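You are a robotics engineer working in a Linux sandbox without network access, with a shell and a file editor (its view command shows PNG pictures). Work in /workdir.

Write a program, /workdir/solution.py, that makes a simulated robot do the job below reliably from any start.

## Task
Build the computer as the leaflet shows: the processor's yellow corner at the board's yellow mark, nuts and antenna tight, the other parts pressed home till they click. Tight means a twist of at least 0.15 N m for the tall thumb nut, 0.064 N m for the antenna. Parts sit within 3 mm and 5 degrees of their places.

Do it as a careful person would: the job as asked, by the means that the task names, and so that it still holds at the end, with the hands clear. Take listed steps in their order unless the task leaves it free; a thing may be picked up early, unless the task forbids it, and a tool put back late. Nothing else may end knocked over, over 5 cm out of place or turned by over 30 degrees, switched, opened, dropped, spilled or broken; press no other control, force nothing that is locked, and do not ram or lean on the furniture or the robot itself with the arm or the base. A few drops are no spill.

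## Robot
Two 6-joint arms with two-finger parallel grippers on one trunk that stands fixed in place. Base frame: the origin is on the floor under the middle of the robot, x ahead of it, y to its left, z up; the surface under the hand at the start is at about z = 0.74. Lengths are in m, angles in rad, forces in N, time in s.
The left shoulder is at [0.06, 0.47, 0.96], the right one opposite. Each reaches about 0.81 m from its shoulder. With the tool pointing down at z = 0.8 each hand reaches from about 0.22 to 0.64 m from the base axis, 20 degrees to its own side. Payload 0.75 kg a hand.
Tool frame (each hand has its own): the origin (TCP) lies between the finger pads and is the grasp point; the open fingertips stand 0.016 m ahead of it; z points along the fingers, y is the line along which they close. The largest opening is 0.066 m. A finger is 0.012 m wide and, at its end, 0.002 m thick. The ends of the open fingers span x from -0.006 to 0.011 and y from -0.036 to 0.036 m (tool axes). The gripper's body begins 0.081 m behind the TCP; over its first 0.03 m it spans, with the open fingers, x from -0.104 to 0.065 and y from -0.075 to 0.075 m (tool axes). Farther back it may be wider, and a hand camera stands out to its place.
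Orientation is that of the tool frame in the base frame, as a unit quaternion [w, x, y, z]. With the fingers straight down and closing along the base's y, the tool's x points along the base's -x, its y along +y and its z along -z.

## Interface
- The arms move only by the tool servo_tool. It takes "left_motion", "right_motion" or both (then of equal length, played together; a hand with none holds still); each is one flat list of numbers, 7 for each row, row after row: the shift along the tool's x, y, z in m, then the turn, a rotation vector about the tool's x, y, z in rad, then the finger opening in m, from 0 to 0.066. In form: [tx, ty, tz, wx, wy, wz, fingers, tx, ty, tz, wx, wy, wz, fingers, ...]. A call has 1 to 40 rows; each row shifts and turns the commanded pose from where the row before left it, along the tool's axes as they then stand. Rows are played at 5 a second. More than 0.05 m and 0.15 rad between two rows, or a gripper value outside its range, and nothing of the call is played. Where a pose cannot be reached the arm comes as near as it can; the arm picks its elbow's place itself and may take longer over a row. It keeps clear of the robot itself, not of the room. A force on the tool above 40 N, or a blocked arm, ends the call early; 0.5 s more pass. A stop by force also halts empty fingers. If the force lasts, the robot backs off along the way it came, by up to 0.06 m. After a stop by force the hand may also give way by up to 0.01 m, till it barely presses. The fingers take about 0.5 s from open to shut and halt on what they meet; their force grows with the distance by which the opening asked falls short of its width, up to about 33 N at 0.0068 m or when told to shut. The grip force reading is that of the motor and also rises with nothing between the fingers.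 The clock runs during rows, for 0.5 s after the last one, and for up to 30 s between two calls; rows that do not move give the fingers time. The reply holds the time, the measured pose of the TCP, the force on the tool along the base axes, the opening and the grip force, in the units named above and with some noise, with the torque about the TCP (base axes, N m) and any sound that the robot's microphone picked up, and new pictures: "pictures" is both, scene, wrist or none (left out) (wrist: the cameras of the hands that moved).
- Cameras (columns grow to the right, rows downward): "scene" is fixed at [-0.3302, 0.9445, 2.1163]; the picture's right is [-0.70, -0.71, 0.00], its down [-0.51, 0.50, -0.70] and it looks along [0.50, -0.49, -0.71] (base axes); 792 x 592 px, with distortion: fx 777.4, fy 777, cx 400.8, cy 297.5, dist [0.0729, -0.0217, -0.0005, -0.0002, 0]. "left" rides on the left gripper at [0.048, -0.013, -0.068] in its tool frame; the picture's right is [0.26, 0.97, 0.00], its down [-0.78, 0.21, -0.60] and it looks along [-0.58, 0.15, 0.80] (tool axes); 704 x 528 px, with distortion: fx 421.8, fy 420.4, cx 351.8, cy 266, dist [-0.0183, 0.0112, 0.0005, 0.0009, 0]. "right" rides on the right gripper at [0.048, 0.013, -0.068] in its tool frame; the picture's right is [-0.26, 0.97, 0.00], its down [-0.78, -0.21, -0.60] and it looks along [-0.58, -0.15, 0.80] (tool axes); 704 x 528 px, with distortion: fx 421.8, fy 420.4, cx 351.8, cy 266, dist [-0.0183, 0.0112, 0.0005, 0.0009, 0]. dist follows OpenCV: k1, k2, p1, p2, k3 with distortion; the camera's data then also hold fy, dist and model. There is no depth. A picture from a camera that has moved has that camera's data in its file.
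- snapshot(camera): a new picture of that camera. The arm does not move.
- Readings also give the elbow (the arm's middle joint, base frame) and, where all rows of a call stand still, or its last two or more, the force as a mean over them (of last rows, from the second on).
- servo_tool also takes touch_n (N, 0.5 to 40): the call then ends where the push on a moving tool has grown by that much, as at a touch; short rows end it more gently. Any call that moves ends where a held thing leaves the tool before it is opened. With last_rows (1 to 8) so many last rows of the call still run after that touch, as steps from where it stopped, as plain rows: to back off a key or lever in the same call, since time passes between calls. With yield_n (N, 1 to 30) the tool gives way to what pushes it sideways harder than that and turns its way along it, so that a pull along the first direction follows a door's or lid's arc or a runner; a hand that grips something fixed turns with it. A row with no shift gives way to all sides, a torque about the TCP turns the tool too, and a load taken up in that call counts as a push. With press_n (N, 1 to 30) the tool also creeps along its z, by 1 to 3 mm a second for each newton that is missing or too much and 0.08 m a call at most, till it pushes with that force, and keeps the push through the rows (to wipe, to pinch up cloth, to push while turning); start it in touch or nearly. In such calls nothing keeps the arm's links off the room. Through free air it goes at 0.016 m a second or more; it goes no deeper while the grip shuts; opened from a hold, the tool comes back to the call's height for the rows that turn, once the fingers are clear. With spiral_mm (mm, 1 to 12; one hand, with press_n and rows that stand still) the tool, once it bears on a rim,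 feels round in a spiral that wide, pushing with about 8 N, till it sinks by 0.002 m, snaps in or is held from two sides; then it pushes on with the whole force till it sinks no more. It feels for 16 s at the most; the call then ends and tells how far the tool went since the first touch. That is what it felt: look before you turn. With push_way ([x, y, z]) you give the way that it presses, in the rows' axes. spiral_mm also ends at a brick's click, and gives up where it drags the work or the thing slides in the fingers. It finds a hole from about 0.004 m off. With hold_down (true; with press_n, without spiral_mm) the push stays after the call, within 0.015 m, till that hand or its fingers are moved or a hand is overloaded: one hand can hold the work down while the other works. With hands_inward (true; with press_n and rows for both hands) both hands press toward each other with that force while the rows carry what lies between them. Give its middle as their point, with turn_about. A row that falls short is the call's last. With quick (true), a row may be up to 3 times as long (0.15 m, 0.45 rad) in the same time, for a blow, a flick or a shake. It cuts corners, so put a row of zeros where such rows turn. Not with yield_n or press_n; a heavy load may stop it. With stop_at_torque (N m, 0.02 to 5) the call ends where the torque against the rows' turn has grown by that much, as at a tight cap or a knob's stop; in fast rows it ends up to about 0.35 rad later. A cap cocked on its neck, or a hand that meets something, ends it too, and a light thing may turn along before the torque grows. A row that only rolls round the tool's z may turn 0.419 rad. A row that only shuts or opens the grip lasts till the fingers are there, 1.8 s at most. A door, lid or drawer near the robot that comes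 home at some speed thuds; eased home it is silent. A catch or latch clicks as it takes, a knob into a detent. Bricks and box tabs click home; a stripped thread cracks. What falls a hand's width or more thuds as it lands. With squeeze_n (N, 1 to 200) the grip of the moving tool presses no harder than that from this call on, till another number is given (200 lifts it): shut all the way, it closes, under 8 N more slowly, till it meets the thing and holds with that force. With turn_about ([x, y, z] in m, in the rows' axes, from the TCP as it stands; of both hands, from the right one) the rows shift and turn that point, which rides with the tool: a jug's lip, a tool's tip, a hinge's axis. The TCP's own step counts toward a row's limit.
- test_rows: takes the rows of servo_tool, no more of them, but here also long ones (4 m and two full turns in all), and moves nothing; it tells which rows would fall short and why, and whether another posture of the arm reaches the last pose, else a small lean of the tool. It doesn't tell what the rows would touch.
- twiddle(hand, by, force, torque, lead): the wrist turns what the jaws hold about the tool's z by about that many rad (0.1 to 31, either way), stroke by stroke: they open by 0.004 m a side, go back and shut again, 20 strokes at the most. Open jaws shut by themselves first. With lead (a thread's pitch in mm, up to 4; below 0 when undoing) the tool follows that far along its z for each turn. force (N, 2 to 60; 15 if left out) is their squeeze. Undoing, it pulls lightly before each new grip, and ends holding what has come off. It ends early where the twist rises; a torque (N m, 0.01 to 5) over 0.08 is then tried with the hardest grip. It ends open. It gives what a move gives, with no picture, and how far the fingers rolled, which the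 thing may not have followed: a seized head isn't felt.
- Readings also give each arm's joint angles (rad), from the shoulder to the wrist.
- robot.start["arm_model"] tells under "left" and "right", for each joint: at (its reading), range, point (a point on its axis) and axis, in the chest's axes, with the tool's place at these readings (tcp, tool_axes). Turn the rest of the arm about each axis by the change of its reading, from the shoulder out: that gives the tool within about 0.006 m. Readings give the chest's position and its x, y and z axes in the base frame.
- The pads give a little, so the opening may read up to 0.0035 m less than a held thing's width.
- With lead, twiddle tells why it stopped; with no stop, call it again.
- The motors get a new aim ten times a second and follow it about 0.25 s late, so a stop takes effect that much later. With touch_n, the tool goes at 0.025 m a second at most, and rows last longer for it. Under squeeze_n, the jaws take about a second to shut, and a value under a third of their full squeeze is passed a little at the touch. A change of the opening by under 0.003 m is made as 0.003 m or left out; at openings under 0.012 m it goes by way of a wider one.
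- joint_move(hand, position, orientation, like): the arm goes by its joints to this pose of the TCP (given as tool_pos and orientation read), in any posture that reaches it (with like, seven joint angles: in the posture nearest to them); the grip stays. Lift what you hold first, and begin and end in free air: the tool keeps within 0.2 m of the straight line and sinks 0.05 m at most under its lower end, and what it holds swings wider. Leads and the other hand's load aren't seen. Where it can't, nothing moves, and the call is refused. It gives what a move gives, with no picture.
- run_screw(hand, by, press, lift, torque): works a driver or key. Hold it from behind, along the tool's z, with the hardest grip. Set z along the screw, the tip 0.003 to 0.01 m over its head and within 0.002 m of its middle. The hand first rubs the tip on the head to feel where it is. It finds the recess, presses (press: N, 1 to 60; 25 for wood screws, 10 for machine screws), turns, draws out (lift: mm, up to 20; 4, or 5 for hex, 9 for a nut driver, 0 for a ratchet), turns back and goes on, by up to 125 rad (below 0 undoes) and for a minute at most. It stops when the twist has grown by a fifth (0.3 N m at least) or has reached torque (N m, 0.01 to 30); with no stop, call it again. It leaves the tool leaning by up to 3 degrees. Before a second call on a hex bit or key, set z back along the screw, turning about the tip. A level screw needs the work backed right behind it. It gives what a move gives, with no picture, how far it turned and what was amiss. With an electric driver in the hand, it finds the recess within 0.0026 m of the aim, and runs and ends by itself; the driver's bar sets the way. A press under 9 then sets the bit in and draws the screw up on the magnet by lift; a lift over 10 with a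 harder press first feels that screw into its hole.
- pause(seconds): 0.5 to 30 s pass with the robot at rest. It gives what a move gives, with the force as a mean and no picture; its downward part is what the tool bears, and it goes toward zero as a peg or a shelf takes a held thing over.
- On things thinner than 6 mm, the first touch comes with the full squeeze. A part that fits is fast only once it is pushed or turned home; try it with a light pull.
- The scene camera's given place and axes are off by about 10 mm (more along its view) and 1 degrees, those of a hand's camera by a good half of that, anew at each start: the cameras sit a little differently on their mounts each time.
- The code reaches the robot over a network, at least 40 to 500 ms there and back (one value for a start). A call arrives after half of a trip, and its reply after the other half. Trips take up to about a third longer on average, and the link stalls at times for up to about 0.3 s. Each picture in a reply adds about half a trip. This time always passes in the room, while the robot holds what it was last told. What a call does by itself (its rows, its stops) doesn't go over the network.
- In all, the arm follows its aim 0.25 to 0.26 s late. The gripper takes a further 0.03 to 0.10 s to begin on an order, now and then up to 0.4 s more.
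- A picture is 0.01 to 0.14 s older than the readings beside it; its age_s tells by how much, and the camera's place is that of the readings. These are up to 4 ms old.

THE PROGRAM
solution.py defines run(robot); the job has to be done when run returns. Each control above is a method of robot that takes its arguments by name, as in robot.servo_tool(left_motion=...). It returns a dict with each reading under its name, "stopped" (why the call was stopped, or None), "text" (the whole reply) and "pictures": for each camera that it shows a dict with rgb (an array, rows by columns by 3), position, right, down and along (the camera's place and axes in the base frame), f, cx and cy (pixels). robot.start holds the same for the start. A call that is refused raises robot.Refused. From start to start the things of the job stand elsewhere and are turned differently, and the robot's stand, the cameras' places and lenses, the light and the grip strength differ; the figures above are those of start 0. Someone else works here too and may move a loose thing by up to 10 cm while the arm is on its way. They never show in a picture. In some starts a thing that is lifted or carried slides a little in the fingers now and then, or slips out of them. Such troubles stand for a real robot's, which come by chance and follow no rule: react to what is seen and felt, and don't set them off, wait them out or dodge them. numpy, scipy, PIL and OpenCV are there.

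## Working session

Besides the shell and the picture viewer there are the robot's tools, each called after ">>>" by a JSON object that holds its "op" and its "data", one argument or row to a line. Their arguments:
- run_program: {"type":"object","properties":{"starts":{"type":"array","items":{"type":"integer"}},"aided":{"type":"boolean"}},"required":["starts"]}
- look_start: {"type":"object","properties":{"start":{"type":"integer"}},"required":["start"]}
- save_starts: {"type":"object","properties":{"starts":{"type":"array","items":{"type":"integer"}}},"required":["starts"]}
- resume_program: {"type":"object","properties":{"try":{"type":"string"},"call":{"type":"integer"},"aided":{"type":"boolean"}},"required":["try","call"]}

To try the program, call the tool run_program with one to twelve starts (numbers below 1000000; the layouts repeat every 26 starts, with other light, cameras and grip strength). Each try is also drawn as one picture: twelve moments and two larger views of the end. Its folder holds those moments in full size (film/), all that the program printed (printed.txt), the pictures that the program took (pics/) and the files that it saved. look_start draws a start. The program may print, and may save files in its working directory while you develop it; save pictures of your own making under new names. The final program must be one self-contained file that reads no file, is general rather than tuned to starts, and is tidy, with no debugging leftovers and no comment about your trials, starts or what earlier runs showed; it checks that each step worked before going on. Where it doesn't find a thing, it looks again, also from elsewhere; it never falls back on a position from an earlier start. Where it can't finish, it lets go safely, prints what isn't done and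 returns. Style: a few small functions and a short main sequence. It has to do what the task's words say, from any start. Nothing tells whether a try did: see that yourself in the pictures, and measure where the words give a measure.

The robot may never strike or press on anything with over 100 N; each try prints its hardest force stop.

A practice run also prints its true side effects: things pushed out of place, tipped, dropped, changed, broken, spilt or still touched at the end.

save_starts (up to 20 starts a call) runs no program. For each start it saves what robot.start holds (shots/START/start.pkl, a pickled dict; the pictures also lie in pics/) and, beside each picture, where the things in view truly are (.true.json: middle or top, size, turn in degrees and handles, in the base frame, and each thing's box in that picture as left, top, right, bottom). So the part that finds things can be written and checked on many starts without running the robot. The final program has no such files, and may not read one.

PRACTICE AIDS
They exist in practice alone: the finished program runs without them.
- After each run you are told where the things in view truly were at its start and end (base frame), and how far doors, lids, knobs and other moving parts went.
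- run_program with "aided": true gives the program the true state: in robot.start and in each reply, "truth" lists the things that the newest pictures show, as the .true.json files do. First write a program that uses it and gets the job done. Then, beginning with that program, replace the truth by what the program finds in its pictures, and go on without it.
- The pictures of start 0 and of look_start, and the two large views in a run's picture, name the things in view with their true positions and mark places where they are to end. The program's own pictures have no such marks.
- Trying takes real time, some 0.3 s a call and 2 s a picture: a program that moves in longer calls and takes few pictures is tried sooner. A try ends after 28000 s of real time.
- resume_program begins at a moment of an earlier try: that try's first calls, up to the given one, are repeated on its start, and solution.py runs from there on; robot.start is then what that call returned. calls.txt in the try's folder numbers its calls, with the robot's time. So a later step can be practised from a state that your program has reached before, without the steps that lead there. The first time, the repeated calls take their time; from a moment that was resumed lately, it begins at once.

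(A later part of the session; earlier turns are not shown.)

```bash
cd /workdir && wc -l src/* && cat src/a_* src/b_* src/c_*
```

```text
   81 src/a_geometry.py
   83 src/b_solids.py
  131 src/c_parts.py
  235 src/d_vision.py
   89 src/e_belief.py
  169 src/f_arms.py
  119 src/g_moves.py
  124 src/h_desk.py
  108 src/i_finding.py
  217 src/j_taking.py
  142 src/k_fitting.py
   95 src/l_main.py
 1593 total
"""Builds the toy computer of the leaflet with two soft arms and their hand cameras.

Every part, the board and the fingers are known as 3D shapes. Fitting their edges to the hand
camera's pictures tells where a part stands, how it sits in the fingers and where its seat is.
"""
import copy
import itertools

import cv2
import numpy as np
from scipy.spatial.transform import Rotation

MM, DEG = 1e-3, np.pi / 180
TABLE_Z = 0.74
X, Y, Z = np.eye(3)
norm = np.linalg.norm


# ---------------------------------------------------------------- poses

def rot(vector):
    return cv2.Rodrigues(np.asarray(vector, float))[0]


def rotvec(R):
    return Rotation.from_matrix(R[:3, :3]).as_rotvec()


def pose(R=np.eye(3), p=(0, 0, 0)):
    T = np.eye(4)
    T[:3, :3], T[:3, 3] = R, p
    return T


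def shift(x=0.0, y=0.0, z=0.0):
    return pose(p=(x, y, z))


def turn(axis, angle):
    return pose(rot(axis * angle))


def inv(T):
    return pose(T[:3, :3].T, -T[:3, :3].T @ T[:3, 3])


def apply(T, points):
    return np.asarray(points) @ T[:3, :3].T + T[:3, 3]


def twist_of(T):
    return np.r_[T[:3, 3], rotvec(T)]


def moved(T, twist):
    """T shifted and turned along its own axes."""
    return T @ pose(rot(twist[3:]), twist[:3])


def adjoint(T):
    """Maps a small twist in T's own axes to the same motion in the axes that T is given in."""
    R, p = T[:3, :3], T[:3, 3]
    return np.block([[R, np.cross(p, R.T).T], [np.zeros((3, 3)), R]])


def yaw_of(T):
    return np.arctan2(T[1, 0] - T[0, 1], T[0, 0] + T[1, 1])


def on_table(x, y, yaw, z=0.0):
    return shift(x, y, TABLE_Z + z) @ turn(Z, yaw)


def wrap(angle, period=2 * np.pi):
    return (angle + period / 2) % period - period / 2


def spread(mm, degrees):
    """Standard deviations of a twist, one column for each of its six ways."""
    return np.diag(np.r_[np.ones(3) * mm * MM, np.ones(3) * degrees * DEG])


# ---------------------------------------------------------------- shapes

class Solid:
    """A convex piece between two rings of corners (mm), with a colour."""

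    def __init__(self, lower, upper, colour, sharp=True):
        lower, upper = np.array(lower, float) * MM, np.array(upper, float) * MM
        n = len(lower)
        ring, after = np.arange(n), (np.arange(n) + 1) % n
        self.corners, self.colour, self.sharp = np.r_[lower, upper], np.array(colour, float), sharp
        sides = np.cross(upper[after] - lower, upper - lower[after])
        caps = [np.cross(c - c[0], c[after] - c[0]).sum(0) for c in (lower, upper)]
        normals = np.r_[sides, caps]
        middles = np.r_[(lower + upper + lower[after] + upper[after]) / 4, [lower.mean(0), upper.mean(0)]]
        normals *= np.sign(np.sum(normals * (middles - self.corners.mean(0)), 1))[:, None]
        self.normals = normals / norm(normals, axis=1)[:, None]
        self.offsets = np.sum(self.normals * middles, 1)
        self.edges = self.corners[np.r_[np.c_[ring, after], np.c_[ring, after] + n, np.c_[after, after + n]]]
        self.edge_faces = np.r_[np.c_[ring, ring * 0 + n], np.c_[ring, ring * 0 + n + 1], np.c_[ring, after]]

    def placed(self, T):
        twin = copy.copy(self)
        twin.corners, twin.edges, twin.normals = apply(T, self.corners), apply(T, self.edges), self.normals @ T[:3, :3].T
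        twin.offsets = self.offsets + twin.normals @ T[:3, 3]
        return twin


def prism(outline, z, colour, taper=1.0, sharp=True):
    outline = np.array(outline, float)
    top = outline.mean(0) + (outline - outline.mean(0)) * taper
    return Solid([(*p, z[0]) for p in outline], [(*p, z[1]) for p in top], colour, sharp)


def box(x, y, z, colour, sharp=True):
    """Each extent is a pair (from, to), or a half size about zero."""
    x, y = [(-e, e) if np.isscalar(e) else e for e in (x, y)]
    return prism([(x[0], y[0]), (x[1], y[0]), (x[1], y[1]), (x[0], y[1])], z, colour, sharp=sharp)


def post(x, y, radius, z, colour, taper=1.0, sides=20, sharp=True):
    a = np.arange(sides) * 2 * np.pi / sides
    return prism(np.c_[x + radius * np.cos(a), y + radius * np.sin(a)], z, colour, taper, sharp)


def frame(x, y, inner, outer, z, colour, floor=None):
    """Four walls round a pocket, whose bottom may have a colour of its own."""
    (a, b), (c, d) = inner, outer
    pieces = [((-c, -a), (-d, d)), ((a, c), (-d, d)), ((-a, a), (-d, -b)), ((-a, a), (b, d))]
    walls = [box(np.add(u, x), np.add(v, y), z, colour) for u, v in pieces]
    return walls + ([box((x - a, x + a), (y - b, y + b), (z[0], z[1] - 2.5), floor, False)] if floor else [])


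def pierced(x, radius, half, z, colour, sides=16):
    """A plate with a round hole in its middle."""
    a = np.arange(sides + 1) * 2 * np.pi / sides
    rays = np.c_[np.cos(a), np.sin(a)]
    inner, outer = rays * radius + (x, 0), rays / np.abs(rays).max(1)[:, None] * half + (x, 0)
    return [prism([inner[k], outer[k], outer[k + 1], inner[k + 1]], z, colour) for k in range(sides)]


class Shape:
    """Solids that move together."""

    def __init__(self, solids):
        self.solids = solids
        self.first_face = first = np.cumsum([0] + [len(s.normals) for s in solids])[:-1]
        self.corners = np.concatenate([s.corners for s in solids])
        self.first_corner = np.cumsum([0] + [len(s.corners) for s in solids])[:-1]
        self.normals = np.concatenate([s.normals for s in solids])
        self.offsets = np.concatenate([s.offsets for s in solids])
        self.edges = np.concatenate([s.edges for s in solids])
        self.edge_faces = np.concatenate([s.edge_faces + k for s, k in zip(solids, first)])
        self.sharp = np.concatenate([[s.sharp] * len(s.edges) for s in solids])
        a, b = self.normals[self.edge_faces.T]
        self.smooth = np.sum(a * b, 1) > 0.8
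        self.low, self.high = self.corners.min(0), self.corners.max(0)


    def distance(self, points):
        """How far points lie outside the shape, at least."""
        beyond = points @ self.normals.T - self.offsets
        return np.maximum.reduceat(beyond, self.first_face, 1).min(1)


# ---------------------------------------------------------------- the kit (mm; x away from the robot, y left)

TABLE, GREEN, GOLD, CREAM = (160, 192, 218), (50, 112, 76), (182, 155, 65), (235, 238, 225)
RED, WHITE, GREY, BLUE = (160, 58, 52), (215, 222, 222), (175, 190, 197), (53, 102, 175)
YELLOW, TRAY, CAGE, STEEL = (215, 190, 68), (78, 82, 88), (140, 150, 160), (195, 198, 200)
BLACK, BRASS, COPPER, ORANGE = (50, 53, 58), (115, 95, 35), (120, 72, 45), (185, 108, 55)
TEAL, PURPLE, SHROUD, DARK = (50, 145, 157), (112, 70, 175), (75, 82, 93), (22, 24, 26)
ALLOY = (160, 163, 163)
DECK, PCB, STUD = 10.5, 20.0, 46.0


def tint(colour, factor):
    return tuple(np.multiply(colour, factor))


def slot(x, y, inner, outer, colour):
    return frame(x, y, inner, outer, (PCB, PCB + 6.8), colour, tint(colour, 0.5))


def board():
    solids = [box((-169.4, 79.2), (-181.4, 117.2), (3, DECK), TRAY), box((-162.6, 72.4), (-118.3, 109.6), (PCB - 0.3, PCB), GREEN),
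              *frame(0, 0, (21, 21), (25, 25), (PCB, 25.5), CREAM), box(21, 21, (PCB, 22.6), tint(CREAM, 0.85)),
              box(18, 18, (22.6, 22.7), GOLD), prism([(-18.7, 35.2), (-35.2, 35.2), (-35.2, 18.7)], (PCB, PCB + 0.1), YELLOW),
              *slot(-90, 20, (2.6, 45.1), (4.55, 48.4), GREY), *slot(-150, 35, (2.6, 17.6), (4.55, 20.9), BLUE),
              *frame(-122, -96.1, (31.5, 11.7), (35, 13.9), (PCB, 22.5), BLACK),
              *frame(-80.1, -155, (2.8, 6.5), (7.9, 12), (DECK, 22.5), STEEL, DARK),
              post(-140.1, -155, 5.85, (DECK, 20.6), BRASS, sides=6), post(-140.1, -155, 2.85, (20.6, 27.8), BRASS)]
    for s in (-1, 1):
        solids += slot(-2.1, 58 * s, (66, 2.55), (69.3, 4.55), WHITE) + slot(-2.1, 81 * s, (66, 2.55), (69.3, 4.55), RED)
        solids += [post(STUD * s, 0, 4.95, (PCB, 28), tint(GREEN, 0.8)), post(STUD * s, 0, 4.95, (28, 28.1), STEEL),
                   post(STUD * s, 0, 3, (28.1, 42), STEEL)]
        solids += frame(19.9, -151.4 + 15.5 * s, (35.6, 4.6), (41.9, 12), (DECK, 32.7), CAGE, DARK)
    return solids + [box((-22, 61.8), (-155, -147.8), (DECK, 32.7), CAGE)]


def processor():
    return [box(18, 18, (0, 1.5), GOLD, False), box(20, 20, (1.5, 2.75), GREEN), box(16.6, 16.6, (2.75, 5.4), GREEN, False),
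            box(16.6, 16.6, (5.4, 5.5), ALLOY), prism([(-14.9, 14.9), (-4.6, 14.9), (-14.9, 4.6)], (6, 6.05), YELLOW)]


def pedestal():
    return [box(25, 25, (0, 3.8), TRAY), box(12, 12, (3.8, 16), tint(TRAY, 0.7), False)]


def cooler():
    solids = [box(28, 28, (0, 5.2), COPPER), box(26, 26, (5.2, 5.7), tint(COPPER, 0.5), False)]
    solids += [box(28, (y - 0.75, y + 0.75), (5.2, 28), ALLOY, abs(y) > 22) for y in np.linspace(-27.25, 27.25, 15)]
    for s in (-1, 1):
        solids += pierced(STUD * s, 3.9, (10, 11), (0, 3), ALLOY) + [box((28 * s, 36 * s), 11, (0, 3), ALLOY)]
    return solids


def nut():
    return [post(0, 0, 5.95, (0, 29.3), BLACK), post(0, 0, 10.45, (29.3, 39.1), BLACK), post(0, 0, 10.45, (39.1, 40), BLACK, 0.91),
            post(0, 0, 3.2, (40, 40.05), DARK)]


def fan():
    return [box(28, 28, (0, 15.5), BLACK), post(0, 0, 23, (15.5, 16), ORANGE, sharp=False)]


def memory(colour):
    labels = [box((5 * s, 55 * s), 3.6, (20.3, 27.2), BLACK) for s in (-1, 1)]
    return [box(64.5, 0.8, (0, 6), GOLD), box(66.2, 3.45, (6, 36), colour)] + labels


def drive():
    return [box(35, 4, (0, 100), TEAL)]


def flash():
    plug = 12.5
    return [box(2.25, 6, (0, plug), STEEL), box(4.2, 9.2, (plug, 52), YELLOW)]


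def antenna():
    collar, knee, rod = 12.3, 53, 6.7
    return [post(0, 0, 7.3, (0, collar), BRASS), post(0, 0, rod, (collar, knee), BLACK),
            post(0, 0, rod, (knee, 93), BLACK, 0.6)]


def heat_sink():
    base, fin = 6, 1.05
    fins = [box(31, (y - fin, y + fin), (base, 16), PURPLE) for y in np.linspace(fin - 11, 11 - fin, 5)]
    return fins + [box(31, 11, (0, base), PURPLE), box(30, 10, (base, 14), tint(PURPLE, 0.4), False)]


def graphics_card():
    fans = [post(0, 0, 29, (0, 0.05), DARK, sides=28).placed(shift(-0.0258, 0.038 * s, 0.0395) @ turn(Y, -np.pi / 2)) for s in (-1, 1)]
    return fans + [box(0.8, 44, (0, 7), GOLD), box(0.9, 80, (7, 75), tint(GREEN, 0.5)), box((-25.8, -1), 78.8, (9.3, 71.3), SHROUD)]


def sound_card():
    return [box(0.8, 17, (0, 7), GOLD), box(1.1, 50, (7, 55.7), BLUE), box(3.7, 34.5, (15, 47.3), BLUE)]


def rack(x, y, height):
    return [box(x, y, (0, height), TRAY)]


def memory_rack():
    return rack(75, 75, 20)


def drive_rack():
    return rack(43, 50, 22)


def holder():
    return rack(18, 55, 15)


def card_rack():
    return rack(55, 90, 26)


def hand(gap):
    """Fingers, rail, cameras and wrist in the tool frame."""
    def strut(tip, knee, y, z):
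        rings = ((tip, (0, 1.8), 17.6), (knee, y, z))
        return [[(x[0], y[0], z), (x[0], y[1], z), (x[1], y[1], z), (x[1], y[0], z)] for x, y, z in rings]

    pieces = [(*strut((8.5, 2), (19.55, 9.95), (4.9, 27), -39), True), (*strut((-1.3, 3), (-25, -9.3), (6.4, 23.5), -48), True)]
    for knuckle in ([(19, -36.5), (25, -45), (27.5, -51), (27, -57), (21, -60), (10, -42)],
                    [(-22, -40), (-30, -51), (-30, -57), (-21, -60), (-8, -46)], [(-21, -58), (21, -58), (21, -82), (-21, -82)]):
        pieces.append(([(x, 5, z) for x, z in knuckle], [(x, 25, z) for x, z in knuckle], False))
    fingers = [Solid(*(np.array([a, b]) + (0, gap / MM / 2, 0)) * (1, s, 1), DARK, sharp) for a, b, sharp in pieces for s in (-1, 1)]
    body = [((-30, 24), 75, (-115, -81)), ((-104, -30), 25, (-160, -96)), ((-35, 35), 35, (-215, -115)), ((24, 62), 25, (-100, -86))]
    return fingers + [box(*extents, DARK, False) for extents in body]
```

```bash
cd /workdir && cat src/d_* src/e_*
```

```text
# ---------------------------------------------------------------- seeing

CHROMA = 2.0 * np.eye(3) - 1.0 / 3


class View:
    """One picture without its distortion. T is the camera's pose in the base frame."""

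    def __init__(self, picture, T, gain=1.0, camera=None):
        self.T, self.camera = T, camera
        self.f, self.c = np.array([picture["f"], picture["fy"]]), np.array([picture["cx"], picture["cy"]])
        K = np.array([[self.f[0], 0, self.c[0]], [0, self.f[1], self.c[1]], [0, 0, 1]])
        self.size = np.array(picture["rgb"].shape[1::-1])
        maps = cv2.initUndistortRectifyMap(K, np.array(picture["dist"], float), None, K, tuple(self.size), cv2.CV_32F)
        rgb = cv2.remap(np.float32(picture["rgb"]), *maps, cv2.INTER_CUBIC, borderMode=cv2.BORDER_REPLICATE)
        self.rgb = np.float32(rgb * gain)
        self.blurs = {}

    def blurred(self, sigma):
        if sigma not in self.blurs:
            self.blurs[sigma] = cv2.GaussianBlur(self.rgb, (0, 0), sigma) @ np.float32(CHROMA)
        return self.blurs[sigma]

    def sample(self, pixels, sigma):
        flat = np.float32(pixels.reshape(len(pixels), -1, 2))
        colours = cv2.remap(self.blurred(sigma), flat, None, cv2.INTER_LINEAR, borderMode=cv2.BORDER_REPLICATE)
        return colours.reshape(*pixels.shape[:-1], 3)

    def pixels(self, points):
        """Where points given in the camera's axes appear."""
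        return points[..., :2] / np.maximum(points[..., 2:], 1e-3) * self.f + self.c

    def rays(self, pixels):
        return np.c_[(pixels - self.c) / self.f, np.ones(len(pixels))]

    def ground(self, pixels, height):
        """Where pixels lie on a level plane that far above the table."""
        rays = self.rays(pixels) @ self.T[:3, :3].T
        return self.T[:3, 3] + rays * ((TABLE_Z + height - self.T[2, 3]) / np.minimum(rays[:, 2], -1e-3))[:, None]

    def inside(self, pixels, margin=4):
        return np.all((pixels > margin) & (pixels < self.size - 1 - margin), -1)


def render(view, scene, pixels):
    """Nearness (1 / depth), colour and owner of what `scene`, pairs of shape and pose, shows at pixels."""
    rays = view.rays(pixels)
    near, owner = np.zeros(len(rays)), np.full(len(rays), -1)
    colour = np.tile(np.array(TABLE, float), (len(rays), 1))
    u, v = np.ascontiguousarray(pixels.T)
    for index, (shape, T) in enumerate(scene):
        C = inv(view.T) @ T
        eye, corners = inv(C)[:3, 3], apply(C, shape.corners)
        seen = view.pixels(corners)
        low, high = np.minimum.reduceat(seen, shape.first_corner), np.maximum.reduceat(seen, shape.first_corner)
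        shown = np.maximum.reduceat(corners[:, 2], shape.first_corner) > 0
        shown &= np.all((high > pixels.min(0)) & (low < pixels.max(0)), 1)
        for k in np.flatnonzero(shown):
            solid = shape.solids[k]
            mine = np.flatnonzero((u > low[k, 0]) & (u < high[k, 0]) & (v > low[k, 1]) & (v < high[k, 1]))
            room = solid.offsets - solid.normals @ eye
            front = room < 0
            if not len(mine) or not front.any():
                continue
            w = (solid.normals @ C[:3, :3].T / room[:, None]) @ rays[mine].T
            enter = w[front].min(0)
            hit = enter > np.maximum(w[~front].max(0), near[mine])
            up = (solid.normals[front] @ T[2, :3])[w[front][:, hit].argmin(0)]
            near[mine[hit]], owner[mine[hit]] = enter[hit], index
            colour[mine[hit]] = solid.colour * (0.68 + 0.32 * np.maximum(up, -0.5))[:, None]
    return near, colour, owner


class Edges:
    """Points on the visible edges of the first body of a scene, with the step in colour expected across them."""

    def __init__(self, view, scene, spacing=4.0, most=900, margin=4):
        shape, T = scene[0]
        C = inv(view.T) @ T
        facing = (shape.offsets < shape.normals @ inv(C)[:3, 3])[shape.edge_faces].sum(1)
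        ends = apply(C, shape.edges)
        ids = np.flatnonzero(shape.sharp & (facing > 0) & ~(shape.smooth & (facing == 2)))
        depth = np.maximum(ends[ids, :, 2].mean(1), 0.04)
        length = norm(ends[ids, 1] - ends[ids, 0], axis=1) / depth * view.f[0]
        count = np.clip(np.round(length / spacing), length > 1.5, 150).astype(int)
        along = (np.arange(count.sum()) - np.repeat(np.cumsum(count) - count, count) + 0.5) / np.repeat(count, count)
        ids = np.repeat(ids, count)
        way = ends[ids, 1] - ends[ids, 0]
        points = ends[ids, 0] + way * along[:, None]
        pixels = view.pixels(points)
        tangent = view.pixels(points + way * 1e-3) - pixels
        across = tangent[:, ::-1] * (-1, 1) / (norm(tangent, axis=1)[:, None] + 1e-12)
        keep = np.flatnonzero((points[:, 2] > 0.015) & view.inside(pixels, margin))
        step = np.zeros((len(points), 3))
        if len(keep):
            p, a = pixels[keep], across[keep]
            near, colour, owner = render(view, scene, np.r_[p, p + 1.2 * a, p - 1.2 * a])
            near, colour, owner = near.reshape(3, -1), colour.reshape(3, -1, 3), owner.reshape(3, -1)
            step[keep] = (colour[1] - colour[2]) @ CHROMA
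            clear = (near[0] * (points[keep, 2] - 0.2 * MM) < 1) & np.any(owner[1:] == 0, 0)
            keep = keep[clear & (norm(step[keep], axis=1) > 0.15 * colour[1:].mean((0, 2)) + 12)]
        if len(keep) > most:
            keep = keep[np.linspace(0, len(keep) - 1, most).astype(int)]
        self.points, self.across, self.step = apply(inv(C), points[keep]), across[keep], step[keep]
        self.ids, self.along, self.count = ids[keep], along[keep], len(keep)

    def response(self, change):
        """How well changes in colour (edge points first, colour last) agree with the expected steps."""
        size = norm(self.step, axis=1)
        along = np.einsum("n...c,nc->n...", change, np.float32(self.step / size[:, None]))
        agreement = along / (np.sqrt(np.einsum("...c,...c", change, change)) + 4)
        return (along.T / size).T * np.abs(agreement)

    def flow(self, view, C):
        """Pixels of the points with the body at C in the camera's axes, and their change per twist."""
        points = apply(C, self.points)
        n = self.across * view.f / points[:, 2:]
        pull = np.c_[n, -np.sum(n * points[:, :2], 1) / points[:, 2]] @ C[:3, :3]
        return view.pixels(points), np.c_[pull, np.cross(self.points, pull)]

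    def match(self, view, pixels, reach):
        """Distance across each edge to the best step in the picture, and how good that step is."""
        offsets = np.arange(-reach - 1.5, reach + 1.6, 0.5)
        line = view.sample(pixels[:, None] + self.across[:, None] * offsets[:, None], 0.7)
        offsets, score = offsets[2:-2], self.response(line[:, 4:] - line[:, :-4])
        left, middle, right = score[:, :-2], score[:, 1:-1], score[:, 2:]
        peaks = np.clip(middle / 0.22, 0, 1) * (middle >= left) * (middle > right)
        best = np.argmax((peaks + 0.3 * middle * (peaks > 0)) * np.exp(-0.5 * (offsets[1:-1] / reach) ** 2), 1)
        left, middle, right, peaks = [a[np.arange(self.count), best] for a in (left, middle, right, peaks)]
        fine = 0.25 * (left - right) / np.minimum(left - 2 * middle + right, -1e-6)
        return offsets[1:-1][best] + np.clip(fine, -0.25, 0.25), peaks * view.inside(pixels)


def search(view, scene, freedom):
    """The pose, within the spread `freedom` about its present one, at which the first body's edges fit best."""
    T, rng = scene[0][1], np.random.default_rng(0)
    edges = Edges(view, scene, 5.0, 220, -30)
    if edges.count < 10:
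        return T
    C = inv(view.T) @ T
    sways, ways = np.linalg.svd(edges.flow(view, C)[1] @ freedom / np.sqrt(edges.count), full_matrices=False)[1:]
    if norm(sways) < 1.2:
        return T
    freedom, pool, scale, width = freedom @ ways.T, np.zeros((1, 6)), np.ones(6), np.clip(norm(sways) / 3, 1.0, 12)
    tries = 12000 if sways[2] > 12 else 1200
    while True:
        pool = np.r_[pool, pool[rng.integers(len(pool), size=tries)] + rng.normal(size=(tries, 6)) * scale * (sways > 0.5)]
        twists = pool @ freedom.T
        turned = C[:3, :3] @ Rotation.from_rotvec(twists[:, 3:]).as_matrix()
        points = (edges.points @ turned.reshape(-1, 3).T).reshape(edges.count, -1, 3) + apply(C, twists[:, :3])
        pixels, across = view.pixels(points), edges.across[:, None] * max(width, 1.2)
        sigma = max(0.7, round(width * 0.6))
        change = view.sample(pixels + across, sigma) - view.sample(pixels - across, sigma)
        score = np.clip(edges.response(change) / 0.4, -0.3, 1).mean(0) - 0.003 * np.sum(pool ** 2, 1)
        pool = pool[np.argsort(-score)[:20]]
        if width < 0.9:
            return moved(T, freedom @ pool[0])
        scale = np.minimum(0.6, 1.2 * width / (sways + 1e-6))
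        width, tries = width * 0.65, np.clip(tries // 2, 400, 2000)


def refine(view, scene, freedom, prior):
    """Fits the first body of the scene, which may leave `prior` by the twist freedom @ u with u ~ N(0, 1).

    Gives the share of its edge points that fit, their number, u and the covariance of u.
    """
    u = np.linalg.solve(freedom, twist_of(inv(prior) @ scene[0][1]))
    for step, reach in enumerate((4, 2.5, 1.5, 1.5)):
        edges = Edges(view, scene) if step % 2 == 0 else edges
        if not edges.count:
            return 0.0, 0, u, np.eye(6)
        pixels, flow = edges.flow(view, inv(view.T) @ scene[0][1])
        (distance, good), J, du = edges.match(view, pixels, reach), flow @ freedom, 0 * u
        for _ in range(6):
            weight = 0.5 * good / (1 + ((distance - J @ du) / (0.45 * reach)) ** 2) ** 2
            normal = J.T @ (J * weight[:, None]) + np.eye(6)
            du = np.linalg.solve(normal, J.T @ (weight * distance) - u)
        u = u + du
        scene[0] = (scene[0][0], moved(prior, freedom @ u))
    return np.mean(good * (np.abs(distance) < 1.2)), edges.count, u, np.linalg.inv(normal)


def hues(rgb):
    """Colours in units in which about 1 is a clear difference, whatever the shade."""
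    total = rgb.sum(-1) + 60
    return np.stack([np.log(total) / 0.4, (rgb[..., 0] - rgb[..., 1]) / total / 0.05, (rgb[..., 1] - rgb[..., 2]) / total / 0.05], -1)


def likeness(seen, expected):
    size = 1 + 0.2 * norm(expected[..., 1:], axis=-1)
    return np.exp(-0.5 * np.sum((seen - expected) ** 2, -1) / size ** 2)


def stencil(view, shape, T):
    """Points (in its own axes) that show a shape and the table round it, their hues and their weights."""
    corners = view.pixels(apply(inv(view.T) @ T, shape.corners))
    low, high = corners.min(0), corners.max(0)
    grid = np.stack(np.meshgrid(*np.linspace(low - 0.2 * (high - low), high + 0.2 * (high - low), 22).T), -1).reshape(-1, 2)
    near, colour, owner = render(view, [(shape, T)], grid)
    on = owner == 0
    points = np.where(on[:, None], apply(view.T, view.rays(grid) / np.maximum(near, 1e-3)[:, None]), view.ground(grid, 0))
    round_it = cv2.dilate(np.uint8(on).reshape(22, 22), np.ones((5, 5))).ravel() > on
    kind = np.unique(np.round(hues(colour) / 2), axis=0, return_inverse=True)[1].ravel()
    weight = on / np.sqrt(np.bincount(kind)[kind])
    weight = 0.7 * weight / max(weight.sum(), 1e-9) + 0.3 * round_it / max(round_it.sum(), 1)
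    keep = np.flatnonzero(weight)[::2]
    return apply(inv(T), points[keep]), hues(colour[keep]), weight[keep] / weight[keep].sum()


def spot(view, shape, yaws, scene, count=3):
    """The likeliest poses of a shape on the table by the colours of a picture, where `scene` hides nothing."""
    step = np.clip(np.min((shape.high - shape.low)[:2]) / 7, 4 * MM, 16 * MM)
    places = np.stack(np.meshgrid(np.arange(0.2, 0.9, step), np.arange(-0.7, 0.7, step), TABLE_Z), -1).reshape(-1, 3)
    pixels = view.pixels(apply(inv(view.T), places + (shape.high + shape.low) * Z / 2))
    places, pixels = places[view.inside(pixels)], pixels[view.inside(pixels)]
    colours = hues(cv2.GaussianBlur(view.rgb, (0, 0), 1.0))
    busy = cv2.dilate(np.uint8(likeness(colours, hues(np.array(TABLE))) < 0.6), np.ones((7, 7)))
    places = places[busy[tuple(np.int32(pixels).T[::-1])] > 0]
    grid = np.stack(np.meshgrid(*[np.arange(0, n, 4.0) for n in view.size]), -1)
    free = render(view, scene, grid.reshape(-1, 2))[2].reshape(grid.shape[:2]) < 0
    colours[..., 0] += 99 * (cv2.resize(np.uint8(free), tuple(view.size), interpolation=cv2.INTER_NEAREST) == 0)
    cells, found = np.unique(np.round(places / 0.25), axis=0, return_inverse=True)[1].ravel(), []
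    for here in (places[cells == k] for k in np.unique(cells)):
        for yaw in yaws:
            points, expected, weight = stencil(view, shape, on_table(*here.mean(0)[:2], yaw))
            pixels = view.pixels(apply(inv(view.T), points @ rot(Z * yaw).T) + (here @ view.T[:3, :3])[:, None])
            seen = cv2.remap(colours, np.float32(pixels), None, cv2.INTER_NEAREST, borderValue=99)
            score = (likeness(seen, np.float32(expected)) + 0.35 * (seen[..., 0] > 90)) @ weight
            found += [(score[k], *here[k, :2], yaw) for k in np.argsort(-score)[:30]]
    best = []
    for score, x, y, yaw in sorted(found, reverse=True):
        if len(best) < count and all(norm((x, y) - T[:2, 3]) > 4 * step or abs(wrap(yaw - yaw_of(T))) > 1 for _, T in best):
            best.append((score, on_table(x, y, yaw)))
    return best


# ---------------------------------------------------------------- what is known, and how well

def planar(mm, degrees):
    return spread(np.array([mm, mm, 0]), np.array([0, 0, degrees]))


class Body:
    """Something rigid whose pose `local` in the frame of its parent is estimated."""

    def __init__(self, world, name, solids=None):
        self.world, self.name, self.shape = world, name, solids and Shape(solids)
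        self.parent = self.local = None
        self.slots = slice(len(world.cov), len(world.cov) + 6)
        world.cov = np.pad(world.cov, (0, 6))
        world.bodies.append(self)

    def put(self, parent, local, doubt):
        self.parent, self.local = parent, local
        self.world.cov[self.slots], self.world.cov[:, self.slots] = 0, 0
        self.loosen(doubt)

    def loosen(self, doubt):
        self.world.cov[self.slots, self.slots] += doubt @ doubt.T

    def doubts(self):
        """By how much it may have moved since it was last seen: as a rule, and at worst."""
        return [spread(0, 0)]

    def correct(self, change):
        self.local = moved(self.local, change)

    def known(self):
        return self.local is not None and (self.parent is None or self.parent.known())

    def pose(self):
        return self.parent.pose() @ self.local if self.parent else self.local

    def jacobian(self):
        """Its twist, in its own axes, for a change of the whole estimate."""
        J = adjoint(inv(self.local)) @ self.parent.jacobian() if self.parent else np.zeros((6, len(self.world.cov)))
        J[:, self.slots] += np.eye(6)
        return J

    def family(self):
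        """The body and what stands in it or is held by it."""
        return [self] + [b for b in self.world.bodies if b.parent is self and b.shape and b.known()]

    def whole(self):
        return Shape(self.shape.solids + [s.placed(b.local) for b in self.family()[1:] for s in b.shape.solids])


class World:
    """A Kalman filter over the poses of all things, the arms' joint errors and the cameras' mounts."""

    def __init__(self):
        self.bodies, self.cov = [], np.zeros((0, 0))

    def scene(self, without=()):
        return [(b.shape, b.pose()) for b in self.bodies if b.shape and b.known() and b not in without]

    def measure(self, view, body, doubt):
        """Searches a picture for a body that may have moved by `doubt`; gives the share of its edges that fit, and the news."""
        view.T, T, cov = view.camera.pose(), body.pose(), self.cov.copy()
        cov[body.slots, body.slots] += doubt @ doubt.T
        scene = [(body.whole(), T)] + self.scene(body.family())
        J = body.jacobian() - adjoint(inv(T) @ view.T) @ view.camera.jacobian()
        freedom = np.linalg.cholesky(J @ cov @ J.T + spread(0.1, 0.04) ** 2)
        scene[0] = (scene[0][0], search(view, scene, freedom))
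        share, count, u, left = refine(view, scene, freedom, T)
        DEBUG(view, scene, body, share, count, u)
        gain = np.linalg.solve(freedom, J @ cov).T
        return share * (count >= 20 and norm(u) < 6), gain @ u, cov - gain @ (np.eye(6) - left) @ gain.T

    def fit(self, view, body, doubts=None, least=0.35):
        """Learns from where a body's edges lie in a picture; gives the share of them that fit, or 0."""
        best = (0.0,)
        for doubt in body.doubts() if doubts is None else doubts:
            if best[0] < 0.65:
                trial = self.measure(view, body, doubt)
                best = trial if trial[0] > 1.15 * best[0] else best
        if best[0] < least:
            return 0.0
        share, change, self.cov = best
        for b in self.bodies:
            if b.local is not None:
                b.correct(change[b.slots])
        return share
```

```bash
cd /workdir && cat src/f_* src/g_*
```

```text
# ---------------------------------------------------------------- the arms

UPPER, FORE, PALM = np.array([0.05955, 0, 0.3]), 0.3, 0.1997
LIMITS = np.array([[-2.9, -1.7, 0.52, -2.9, 0.25, -2.98], [2.9, 1.2, 2.9, 2.9, 2.14, 2.98]])
LAG = np.array([[-0.7, -26, -1.5, -1, -0.5, 0], [0.7, 5, 1.5, 1, 0.5, 0]]) * 1e-3
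STIFFNESS = np.array([280, 220, 450, 23, 107, 15])
MOUNT = spread(np.array([4.5, 4.5, 8]), 0.5)
OPEN, EMPTY = 0.066, 0.0005


def links(shoulder, q):
    """The tool's pose, and a point and the axis of each joint."""
    R, p, points, axes = np.eye(3), shoulder, [], []
    for axis, angle, reach in zip((Z, Y, Y, X, Y, X), q - (0, 0, np.pi / 2, 0, 0, 0), (0 * X, UPPER, FORE * X, 0 * X, 0 * X, PALM * X)):
        points.append(p)
        axes.append(R @ axis)
        R = R @ rot(axis * angle)
        p = p + R @ reach
    return pose(R @ rot(Y * np.pi / 2), p), np.array(points), np.array(axes)


def joints(shoulder, T):
    """The joint angles for a pose of the tool; those of the stretched arm where it is too far."""
    w, upper = T[:3, 3] - PALM * T[:3, 2] - shoulder, norm(UPPER)
    bend = np.arccos(np.clip((w @ w - upper ** 2 - FORE ** 2) / (2 * upper * FORE), -1, 1))
    lean = np.arctan2(norm(w[:2]), w[2]) - np.arctan2(FORE * np.sin(bend), upper + FORE * np.cos(bend))
    waist, crook = np.arctan2(w[1], w[0]), np.arctan2(UPPER[0], UPPER[2])
    M = (rot(Z * waist) @ rot(Y * (lean + bend - np.pi / 2))).T @ T[:3, :3] @ rot(-Y * np.pi / 2)
    return np.array([waist, lean - crook, bend + crook, np.arctan2(M[1, 0], -M[2, 0]), np.arccos(np.clip(M[0, 0], -1, 1)),
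                     np.arctan2(M[0, 1], M[0, 2])])


def pointing(heading, tilt=0.0):
    """A tool that points down, leaning by `tilt` toward `heading`, with its camera on the side away from there."""
    return turn(Z, heading) @ turn(Y, np.pi - tilt)


def camera_pose(picture):
    axes = np.array([picture["right"], picture["down"], picture["along"]]).T
    return pose(Rotation.from_matrix(axes).as_matrix(), picture["position"])


class Arm(Body):
    """`q` are the joint readings, `errors` what they are off by, and `lag` how far the command is ahead of them."""

    def __init__(self, world, side):
        self.stand = Body(world, side)
        self.stand.put(None, np.eye(4), spread(1.5, 0.02))
        super().__init__(world, side, hand(OPEN))
        start, self.sign = world.robot.start, 1 if side == "left" else -1
        self.shoulder = np.add(start["chest position"], start["arm_model"][side]["point"][1])
        self.errors, self.lag, self.q, self.gap, self.grip = np.zeros(6), LAG.mean(0), None, OPEN, OPEN
        self.put(self.stand, np.eye(4), np.diag([1, 1, 1, 3.5, 2.5, 3.5]) * DEG)
        self.read(start)
        self.camera = Body(world, side)
        self.camera.put(self, inv(self.pose()) @ camera_pose(start["pictures"][side]), MOUNT)

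    def read(self, reply):
        q = np.array(reply[self.name + "_joint angles"])[[0, 1, 3, 4, 5, 6]] * np.where([1, 0, 0, 1, 0, 1], -self.sign, 1)
        T = links(self.shoulder, q)[0]
        q = q + np.linalg.pinv(self.rates(q)[:3]) @ apply(inv(T), reply[self.name + "_tool_pos"])
        if self.q is not None:
            self.loosen(np.eye(6) * 0.05 * DEG * np.sqrt(np.abs(q - self.q).max()))
        self.q, self.force = q, np.array(reply[self.name + "_ft_force"])
        if abs(reply[self.name + "_finger_gap"] - self.gap) > 0.15 * MM:
            self.gap = reply[self.name + "_finger_gap"]
            self.shape = Shape(hand(self.gap))

    def rates(self, q):
        """The tool's twist, in its own axes, for a turn of each joint."""
        T, points, axes = links(self.shoulder, q)
        return np.c_[np.cross(axes, T[:3, 3] - points) @ T[:3, :3], axes @ T[:3, :3]].T

    def pose(self, q=None):
        return self.stand.local @ links(self.shoulder, (self.q if q is None else q) + self.errors)[0]

    def jacobian(self):
        J = adjoint(inv(self.pose()) @ self.stand.local) @ self.stand.jacobian()
        J[:, self.slots] = self.rates(self.q + self.errors)
        return J

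    def correct(self, change):
        self.errors = self.errors + change

    def angles(self, T):
        return joints(self.shoulder, inv(self.stand.local) @ T) - self.errors

    def reaches(self, T, spare=0.0):
        q = self.angles(T)
        return bool(np.all((q > LIMITS[0] + spare) & (q < LIMITS[1] - spare)))

    def play(self, path=(), rest=0, wiggle=0.0, touching=False, **options):
        """Commands the joint angles of a path one after another, then stands still for `rest` rows.

        The robot leaves out tiny changes of its aim; a wiggle of the wrist makes it take them up.
        """
        aims, q = [self.q + self.lag, *path], self.q
        if wiggle:
            aims += [aims[-1] + np.eye(6)[5] * wiggle, aims[-1]]
        poses = [links(self.shoulder, aim)[0] for aim in aims]
        steps = [twist_of(inv(a) @ b) for a, b in zip(poses, poses[1:])] + [np.zeros(6)] * rest
        for aim in aims:
            q = np.clip(q, aim - LAG[1], aim - LAG[0])
        for first in range(0, len(steps), 40):
            rows = [float(v) for step in steps[first:first + 40] for v in (*step, self.grip)]
            reply = self.world.call("servo_tool", **{self.name + "_motion": rows}, **options)
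            reply["stopped"] = reply["stopped"] or "out of reach" in reply["text"]
            if reply["stopped"]:
                self.lag = np.zeros(6)
                return reply
        self.lag = aims[-1] - (self.q if touching or not len(path) else q)
        return reply

    def rows_to(self, stops, pace=0.04, load=0.0):
        """The commands that lead through stops (joint angles), each joint ahead by what its friction and load cost."""
        path, q, aim = [], self.q, self.q + self.lag
        for stop in stops:
            goal = stop + load + np.where(np.abs(stop - q) < 0.001, np.clip(aim - q, *LAG), np.where(stop > q, LAG[1], LAG[0]))
            poses = [links(self.shoulder, aim + (goal - aim) * k / 8)[0] for k in range(9)]
            longest = max(np.max(norm(twist_of(inv(a) @ b).reshape(2, 3), axis=1) / (pace, 0.135)) for a, b in zip(poses, poses[1:]))
            path += list(np.linspace(aim, goal, int(8 * longest) + 2)[1:])
            q, aim = stop, goal
        return path

    def line(self, target, spacing):
        T = self.pose()
        step = twist_of(inv(T) @ target)
        count = int(norm(step[:3]) / spacing) + 1
        return [self.angles(moved(T, step * k / count)) for k in range(1, count + 1)]

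    def glide(self, target, pace=0.012):
        """Moves the tool along a straight line."""
        if self.play(self.rows_to(self.line(target, pace), 1.5 * pace))["stopped"]:
            raise Failed("something has stopped the " + self.name + " hand")

    def bear(self, target, force=0.0, point=(0, 0, 0), pace=3 * MM, **options):
        """Heads for a pose against whatever is in the way, pushing down on `point` (tool axes) with a further force."""
        push = -force * self.pose()[2, :3]
        load = self.rates(self.q).T @ np.r_[push, np.cross(point, push)] / STIFFNESS
        self.loosen(np.eye(6) * 0.03 * DEG)
        return self.play(self.rows_to([self.angles(target)], pace, load), rest=3, touching=True, **options)

    def steer(self, target, point=(0, 0, 0), within=0.5 * MM, slack=1.5 * MM, tries=4):
        """Brings `point` (tool axes) to its place at the target pose, level `within` and in height within `slack`."""
        for _ in range(tries):
            T = self.pose()
            there = apply(T, point)
            weigh = np.diag(1 / np.r_[within, within, slack, [0.8 * DEG, 0.8 * DEG, 0.6 * DEG]])
            error = weigh @ np.r_[apply(target, point) - there, rotvec(target @ inv(T))]
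            DEBUG_STEER(self, error / np.diag(weigh))
            if norm(error) < 1.2:
                return True
            J = weigh @ adjoint(shift(*-there) @ T) @ self.rates(self.q + self.errors)
            change = np.linalg.lstsq(J * (1, 0, 1, 1, 1, 1), error, rcond=1e-6)[0]
            if norm(J @ change - error) > 0.7:
                change = np.linalg.lstsq(J, error, rcond=1e-6)[0]
            self.play(self.rows_to([self.q + change * (0.6 if norm(error) < 3 else 0.9)]), wiggle=0.04)
        return False

    def roll(self, angle, step=0.4, **options):
        """Turns the last joint alone to that angle."""
        aim = self.q + self.lag
        return self.play(np.linspace(aim, np.r_[aim[:5], angle], int(abs(angle - aim[5]) / step) + 2)[1:], **options)

    def fingers(self, gap, **options):
        self.grip = float(np.clip(gap, 0, OPEN))
        return self.play(rest=3, **options)


# ---------------------------------------------------------------- getting about

def outline(shape, spacing=9 * MM):
    """Points along a shape's edges, no two of them in the same small cell."""
    count = np.int32(norm(shape.edges[:, 1] - shape.edges[:, 0], axis=1) / spacing) + 2
    points = np.concatenate([np.linspace(a, b, n) for (a, b), n in zip(shape.edges, count)])
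    return points[np.unique(np.round(points / (spacing / 2)), axis=0, return_index=True)[1]]


def bulk(arm, q, count=14):
    """Points on the line from the elbow by the wrist to the hand."""
    T, points, _ = links(arm.shoulder, q + arm.errors)
    return np.r_[np.linspace(points[2], points[4], count), np.linspace(points[4], apply(T, (0, 0, -0.1)), 4)]


class Clearance:
    """Tells how much room an arm's hand, and what it holds, would have at other joint angles."""

    def __init__(self, arm, without=(), gap=None):
        self.arm, self.other = arm, arm.world.other(arm)
        self.shape = arm.whole() if gap is None else Shape(hand(gap))
        self.points = outline(self.shape)
        self.scene = arm.world.scene([*arm.family(), *without])

    def __call__(self, q):
        T = self.arm.pose(q)
        points = apply(T, self.points)
        apart = norm(bulk(self.arm, q)[:, None] - bulk(self.other, self.other.q), axis=2).min() - 0.11
        least = min(points[:, 2].min() - TABLE_Z, apart, 0.04)
        for shape, place in self.scene:
            mine = apply(inv(place), points)
            near = np.all((mine > shape.low - least) & (mine < shape.high + least), 1) if least > 0 else ()
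            if np.any(near):
                least = min(least, shape.distance(mine[near]).min(), self.shape.distance(apply(inv(T) @ place, shape.corners)).min())
        return least


def raised(arm, q, height):
    """Joint angles with the tool at least that high, drawn toward the shoulder as far as that needs."""
    T = arm.pose(q)
    T[2, 3] = max(T[2, 3], height)
    for _ in range(40):
        if arm.angles(T)[2] > min(q[2] - 0.01, 0.75):
            break
        T[:2, 3] -= 0.01 * (T[:2, 3] - PALM * T[:2, 2] - arm.shoulder[:2])
    return arm.angles(T)


def route(arm, goal, margin=0.033):
    """The stops of the lowest way to the joint angles `goal` that leaves room."""
    room, start = Clearance(arm), arm.q
    ends, routes = (room(start), room(goal)), []
    for height in np.r_[0, np.arange(0.86, 1.13, 0.04)]:
        stops, spare = [start, raised(arm, start, height), raised(arm, goal, height), goal], []
        for a, b in zip(stops, stops[1:]):
            for q in np.linspace(a, b, int(np.abs(b - a).max() / 0.06) + 2)[1:]:
                away = [norm(arm.pose(q)[:3, 3] - arm.pose(end)[:3, 3]) for end in (start, goal)]
                spare.append(room(q) - min(margin, *(0.7 * e + 0.2 * d for e, d in zip(ends, away))))
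        routes.append((min(spare), stops))
        if min(spare) > 0:
            break
    spare, stops = max(routes, key=lambda route: route[0])
    DEBUG_SAY(arm.name, "travel", arm.pose(goal)[:3, 3], "spare", spare, len(routes))
    return [b for a, b in zip(stops, stops[1:]) if norm(b - a) > 1e-4] or [goal]


def travel(arm, target):
    """Goes to a pose in free air, and more slowly again if the arm is stopped on the way."""
    for pace in (0.04, 0.015, 0.008):
        reply = arm.play(arm.rows_to(route(arm, arm.angles(target)), pace), rest=1)
        if not reply["stopped"] and norm((target - arm.pose())[:3, 3]) < 0.03:
            return
    raise Failed("the " + arm.name + " arm does not get through")


def park(arm):
    place = shift(0.3, 0.46 * arm.sign, 1.02) @ pointing(0)
    if norm((place - arm.pose())[:3, 3]) > 0.03:
        travel(arm, place)
        arm.fingers(OPEN)


def viewpoint(arm, point, way, distance, roll=0.0):
    """The tool's pose that shows a point, above the fingers in the picture, from that far along the unit vector `way`."""
    ray = arm.camera.local[:3, :3] @ (0, -0.3, 1) / norm((0, -0.3, 1))
    heading, tilt = np.arctan2(-way[1], -way[0]), np.arccos(way[2])
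    R = pointing(heading, tilt)[:3, :3] @ rot(Z * roll) @ rot(np.cross(ray, Z) * np.arccos(ray[2]) / norm(ray[:2]))
    return pose(R, point + way * distance - R @ arm.camera.local[:3, 3])


def direction(heading, elevation):
    return np.array([np.cos(heading) * np.cos(elevation), np.sin(heading) * np.cos(elevation), np.sin(elevation)])


def lookouts(arm, point, distances, elevations):
    """Poses of the tool, within reach and with room round them, whose camera shows a point."""
    room, home = Clearance(arm), np.arctan2(*(arm.shoulder - point)[1::-1])
    for distance, elevation, swing, roll in itertools.product(distances, elevations, (0, 30, -30, 60, -60), (0, 80, -80)):
        T = viewpoint(arm, point, direction(home + swing * DEG, elevation * DEG), distance, roll * DEG)
        if T[0, 3] > 0.2 and arm.reaches(T, 0.12) and room(arm.angles(T)) > 0.035:
            yield T


def watch(arm, body, place, skip=0):
    """Brings an arm's camera to where it shows much of a body that will be at `place`, and of the board."""
    desk = arm.world
    view, scene = copy.copy(desk.lenses[arm.camera]), [(body.shape, place)] + desk.scene([body, arm])

    def worth(T):
        view.T = T @ arm.camera.local
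        edges = Edges(view, scene + [(arm.shape, T)], 8.0)
        return np.sqrt(abs(np.linalg.det(edges.across.T @ edges.across)))

    poses = list(lookouts(arm, place[:3, 3] + Z * 0.01, (0.2, 0.28), (30, 48)))
    DEBUG_SAY("watch", len(poses))
    if poses:
        travel(arm, sorted(poses, key=worth, reverse=True)[skip % len(poses)])
```

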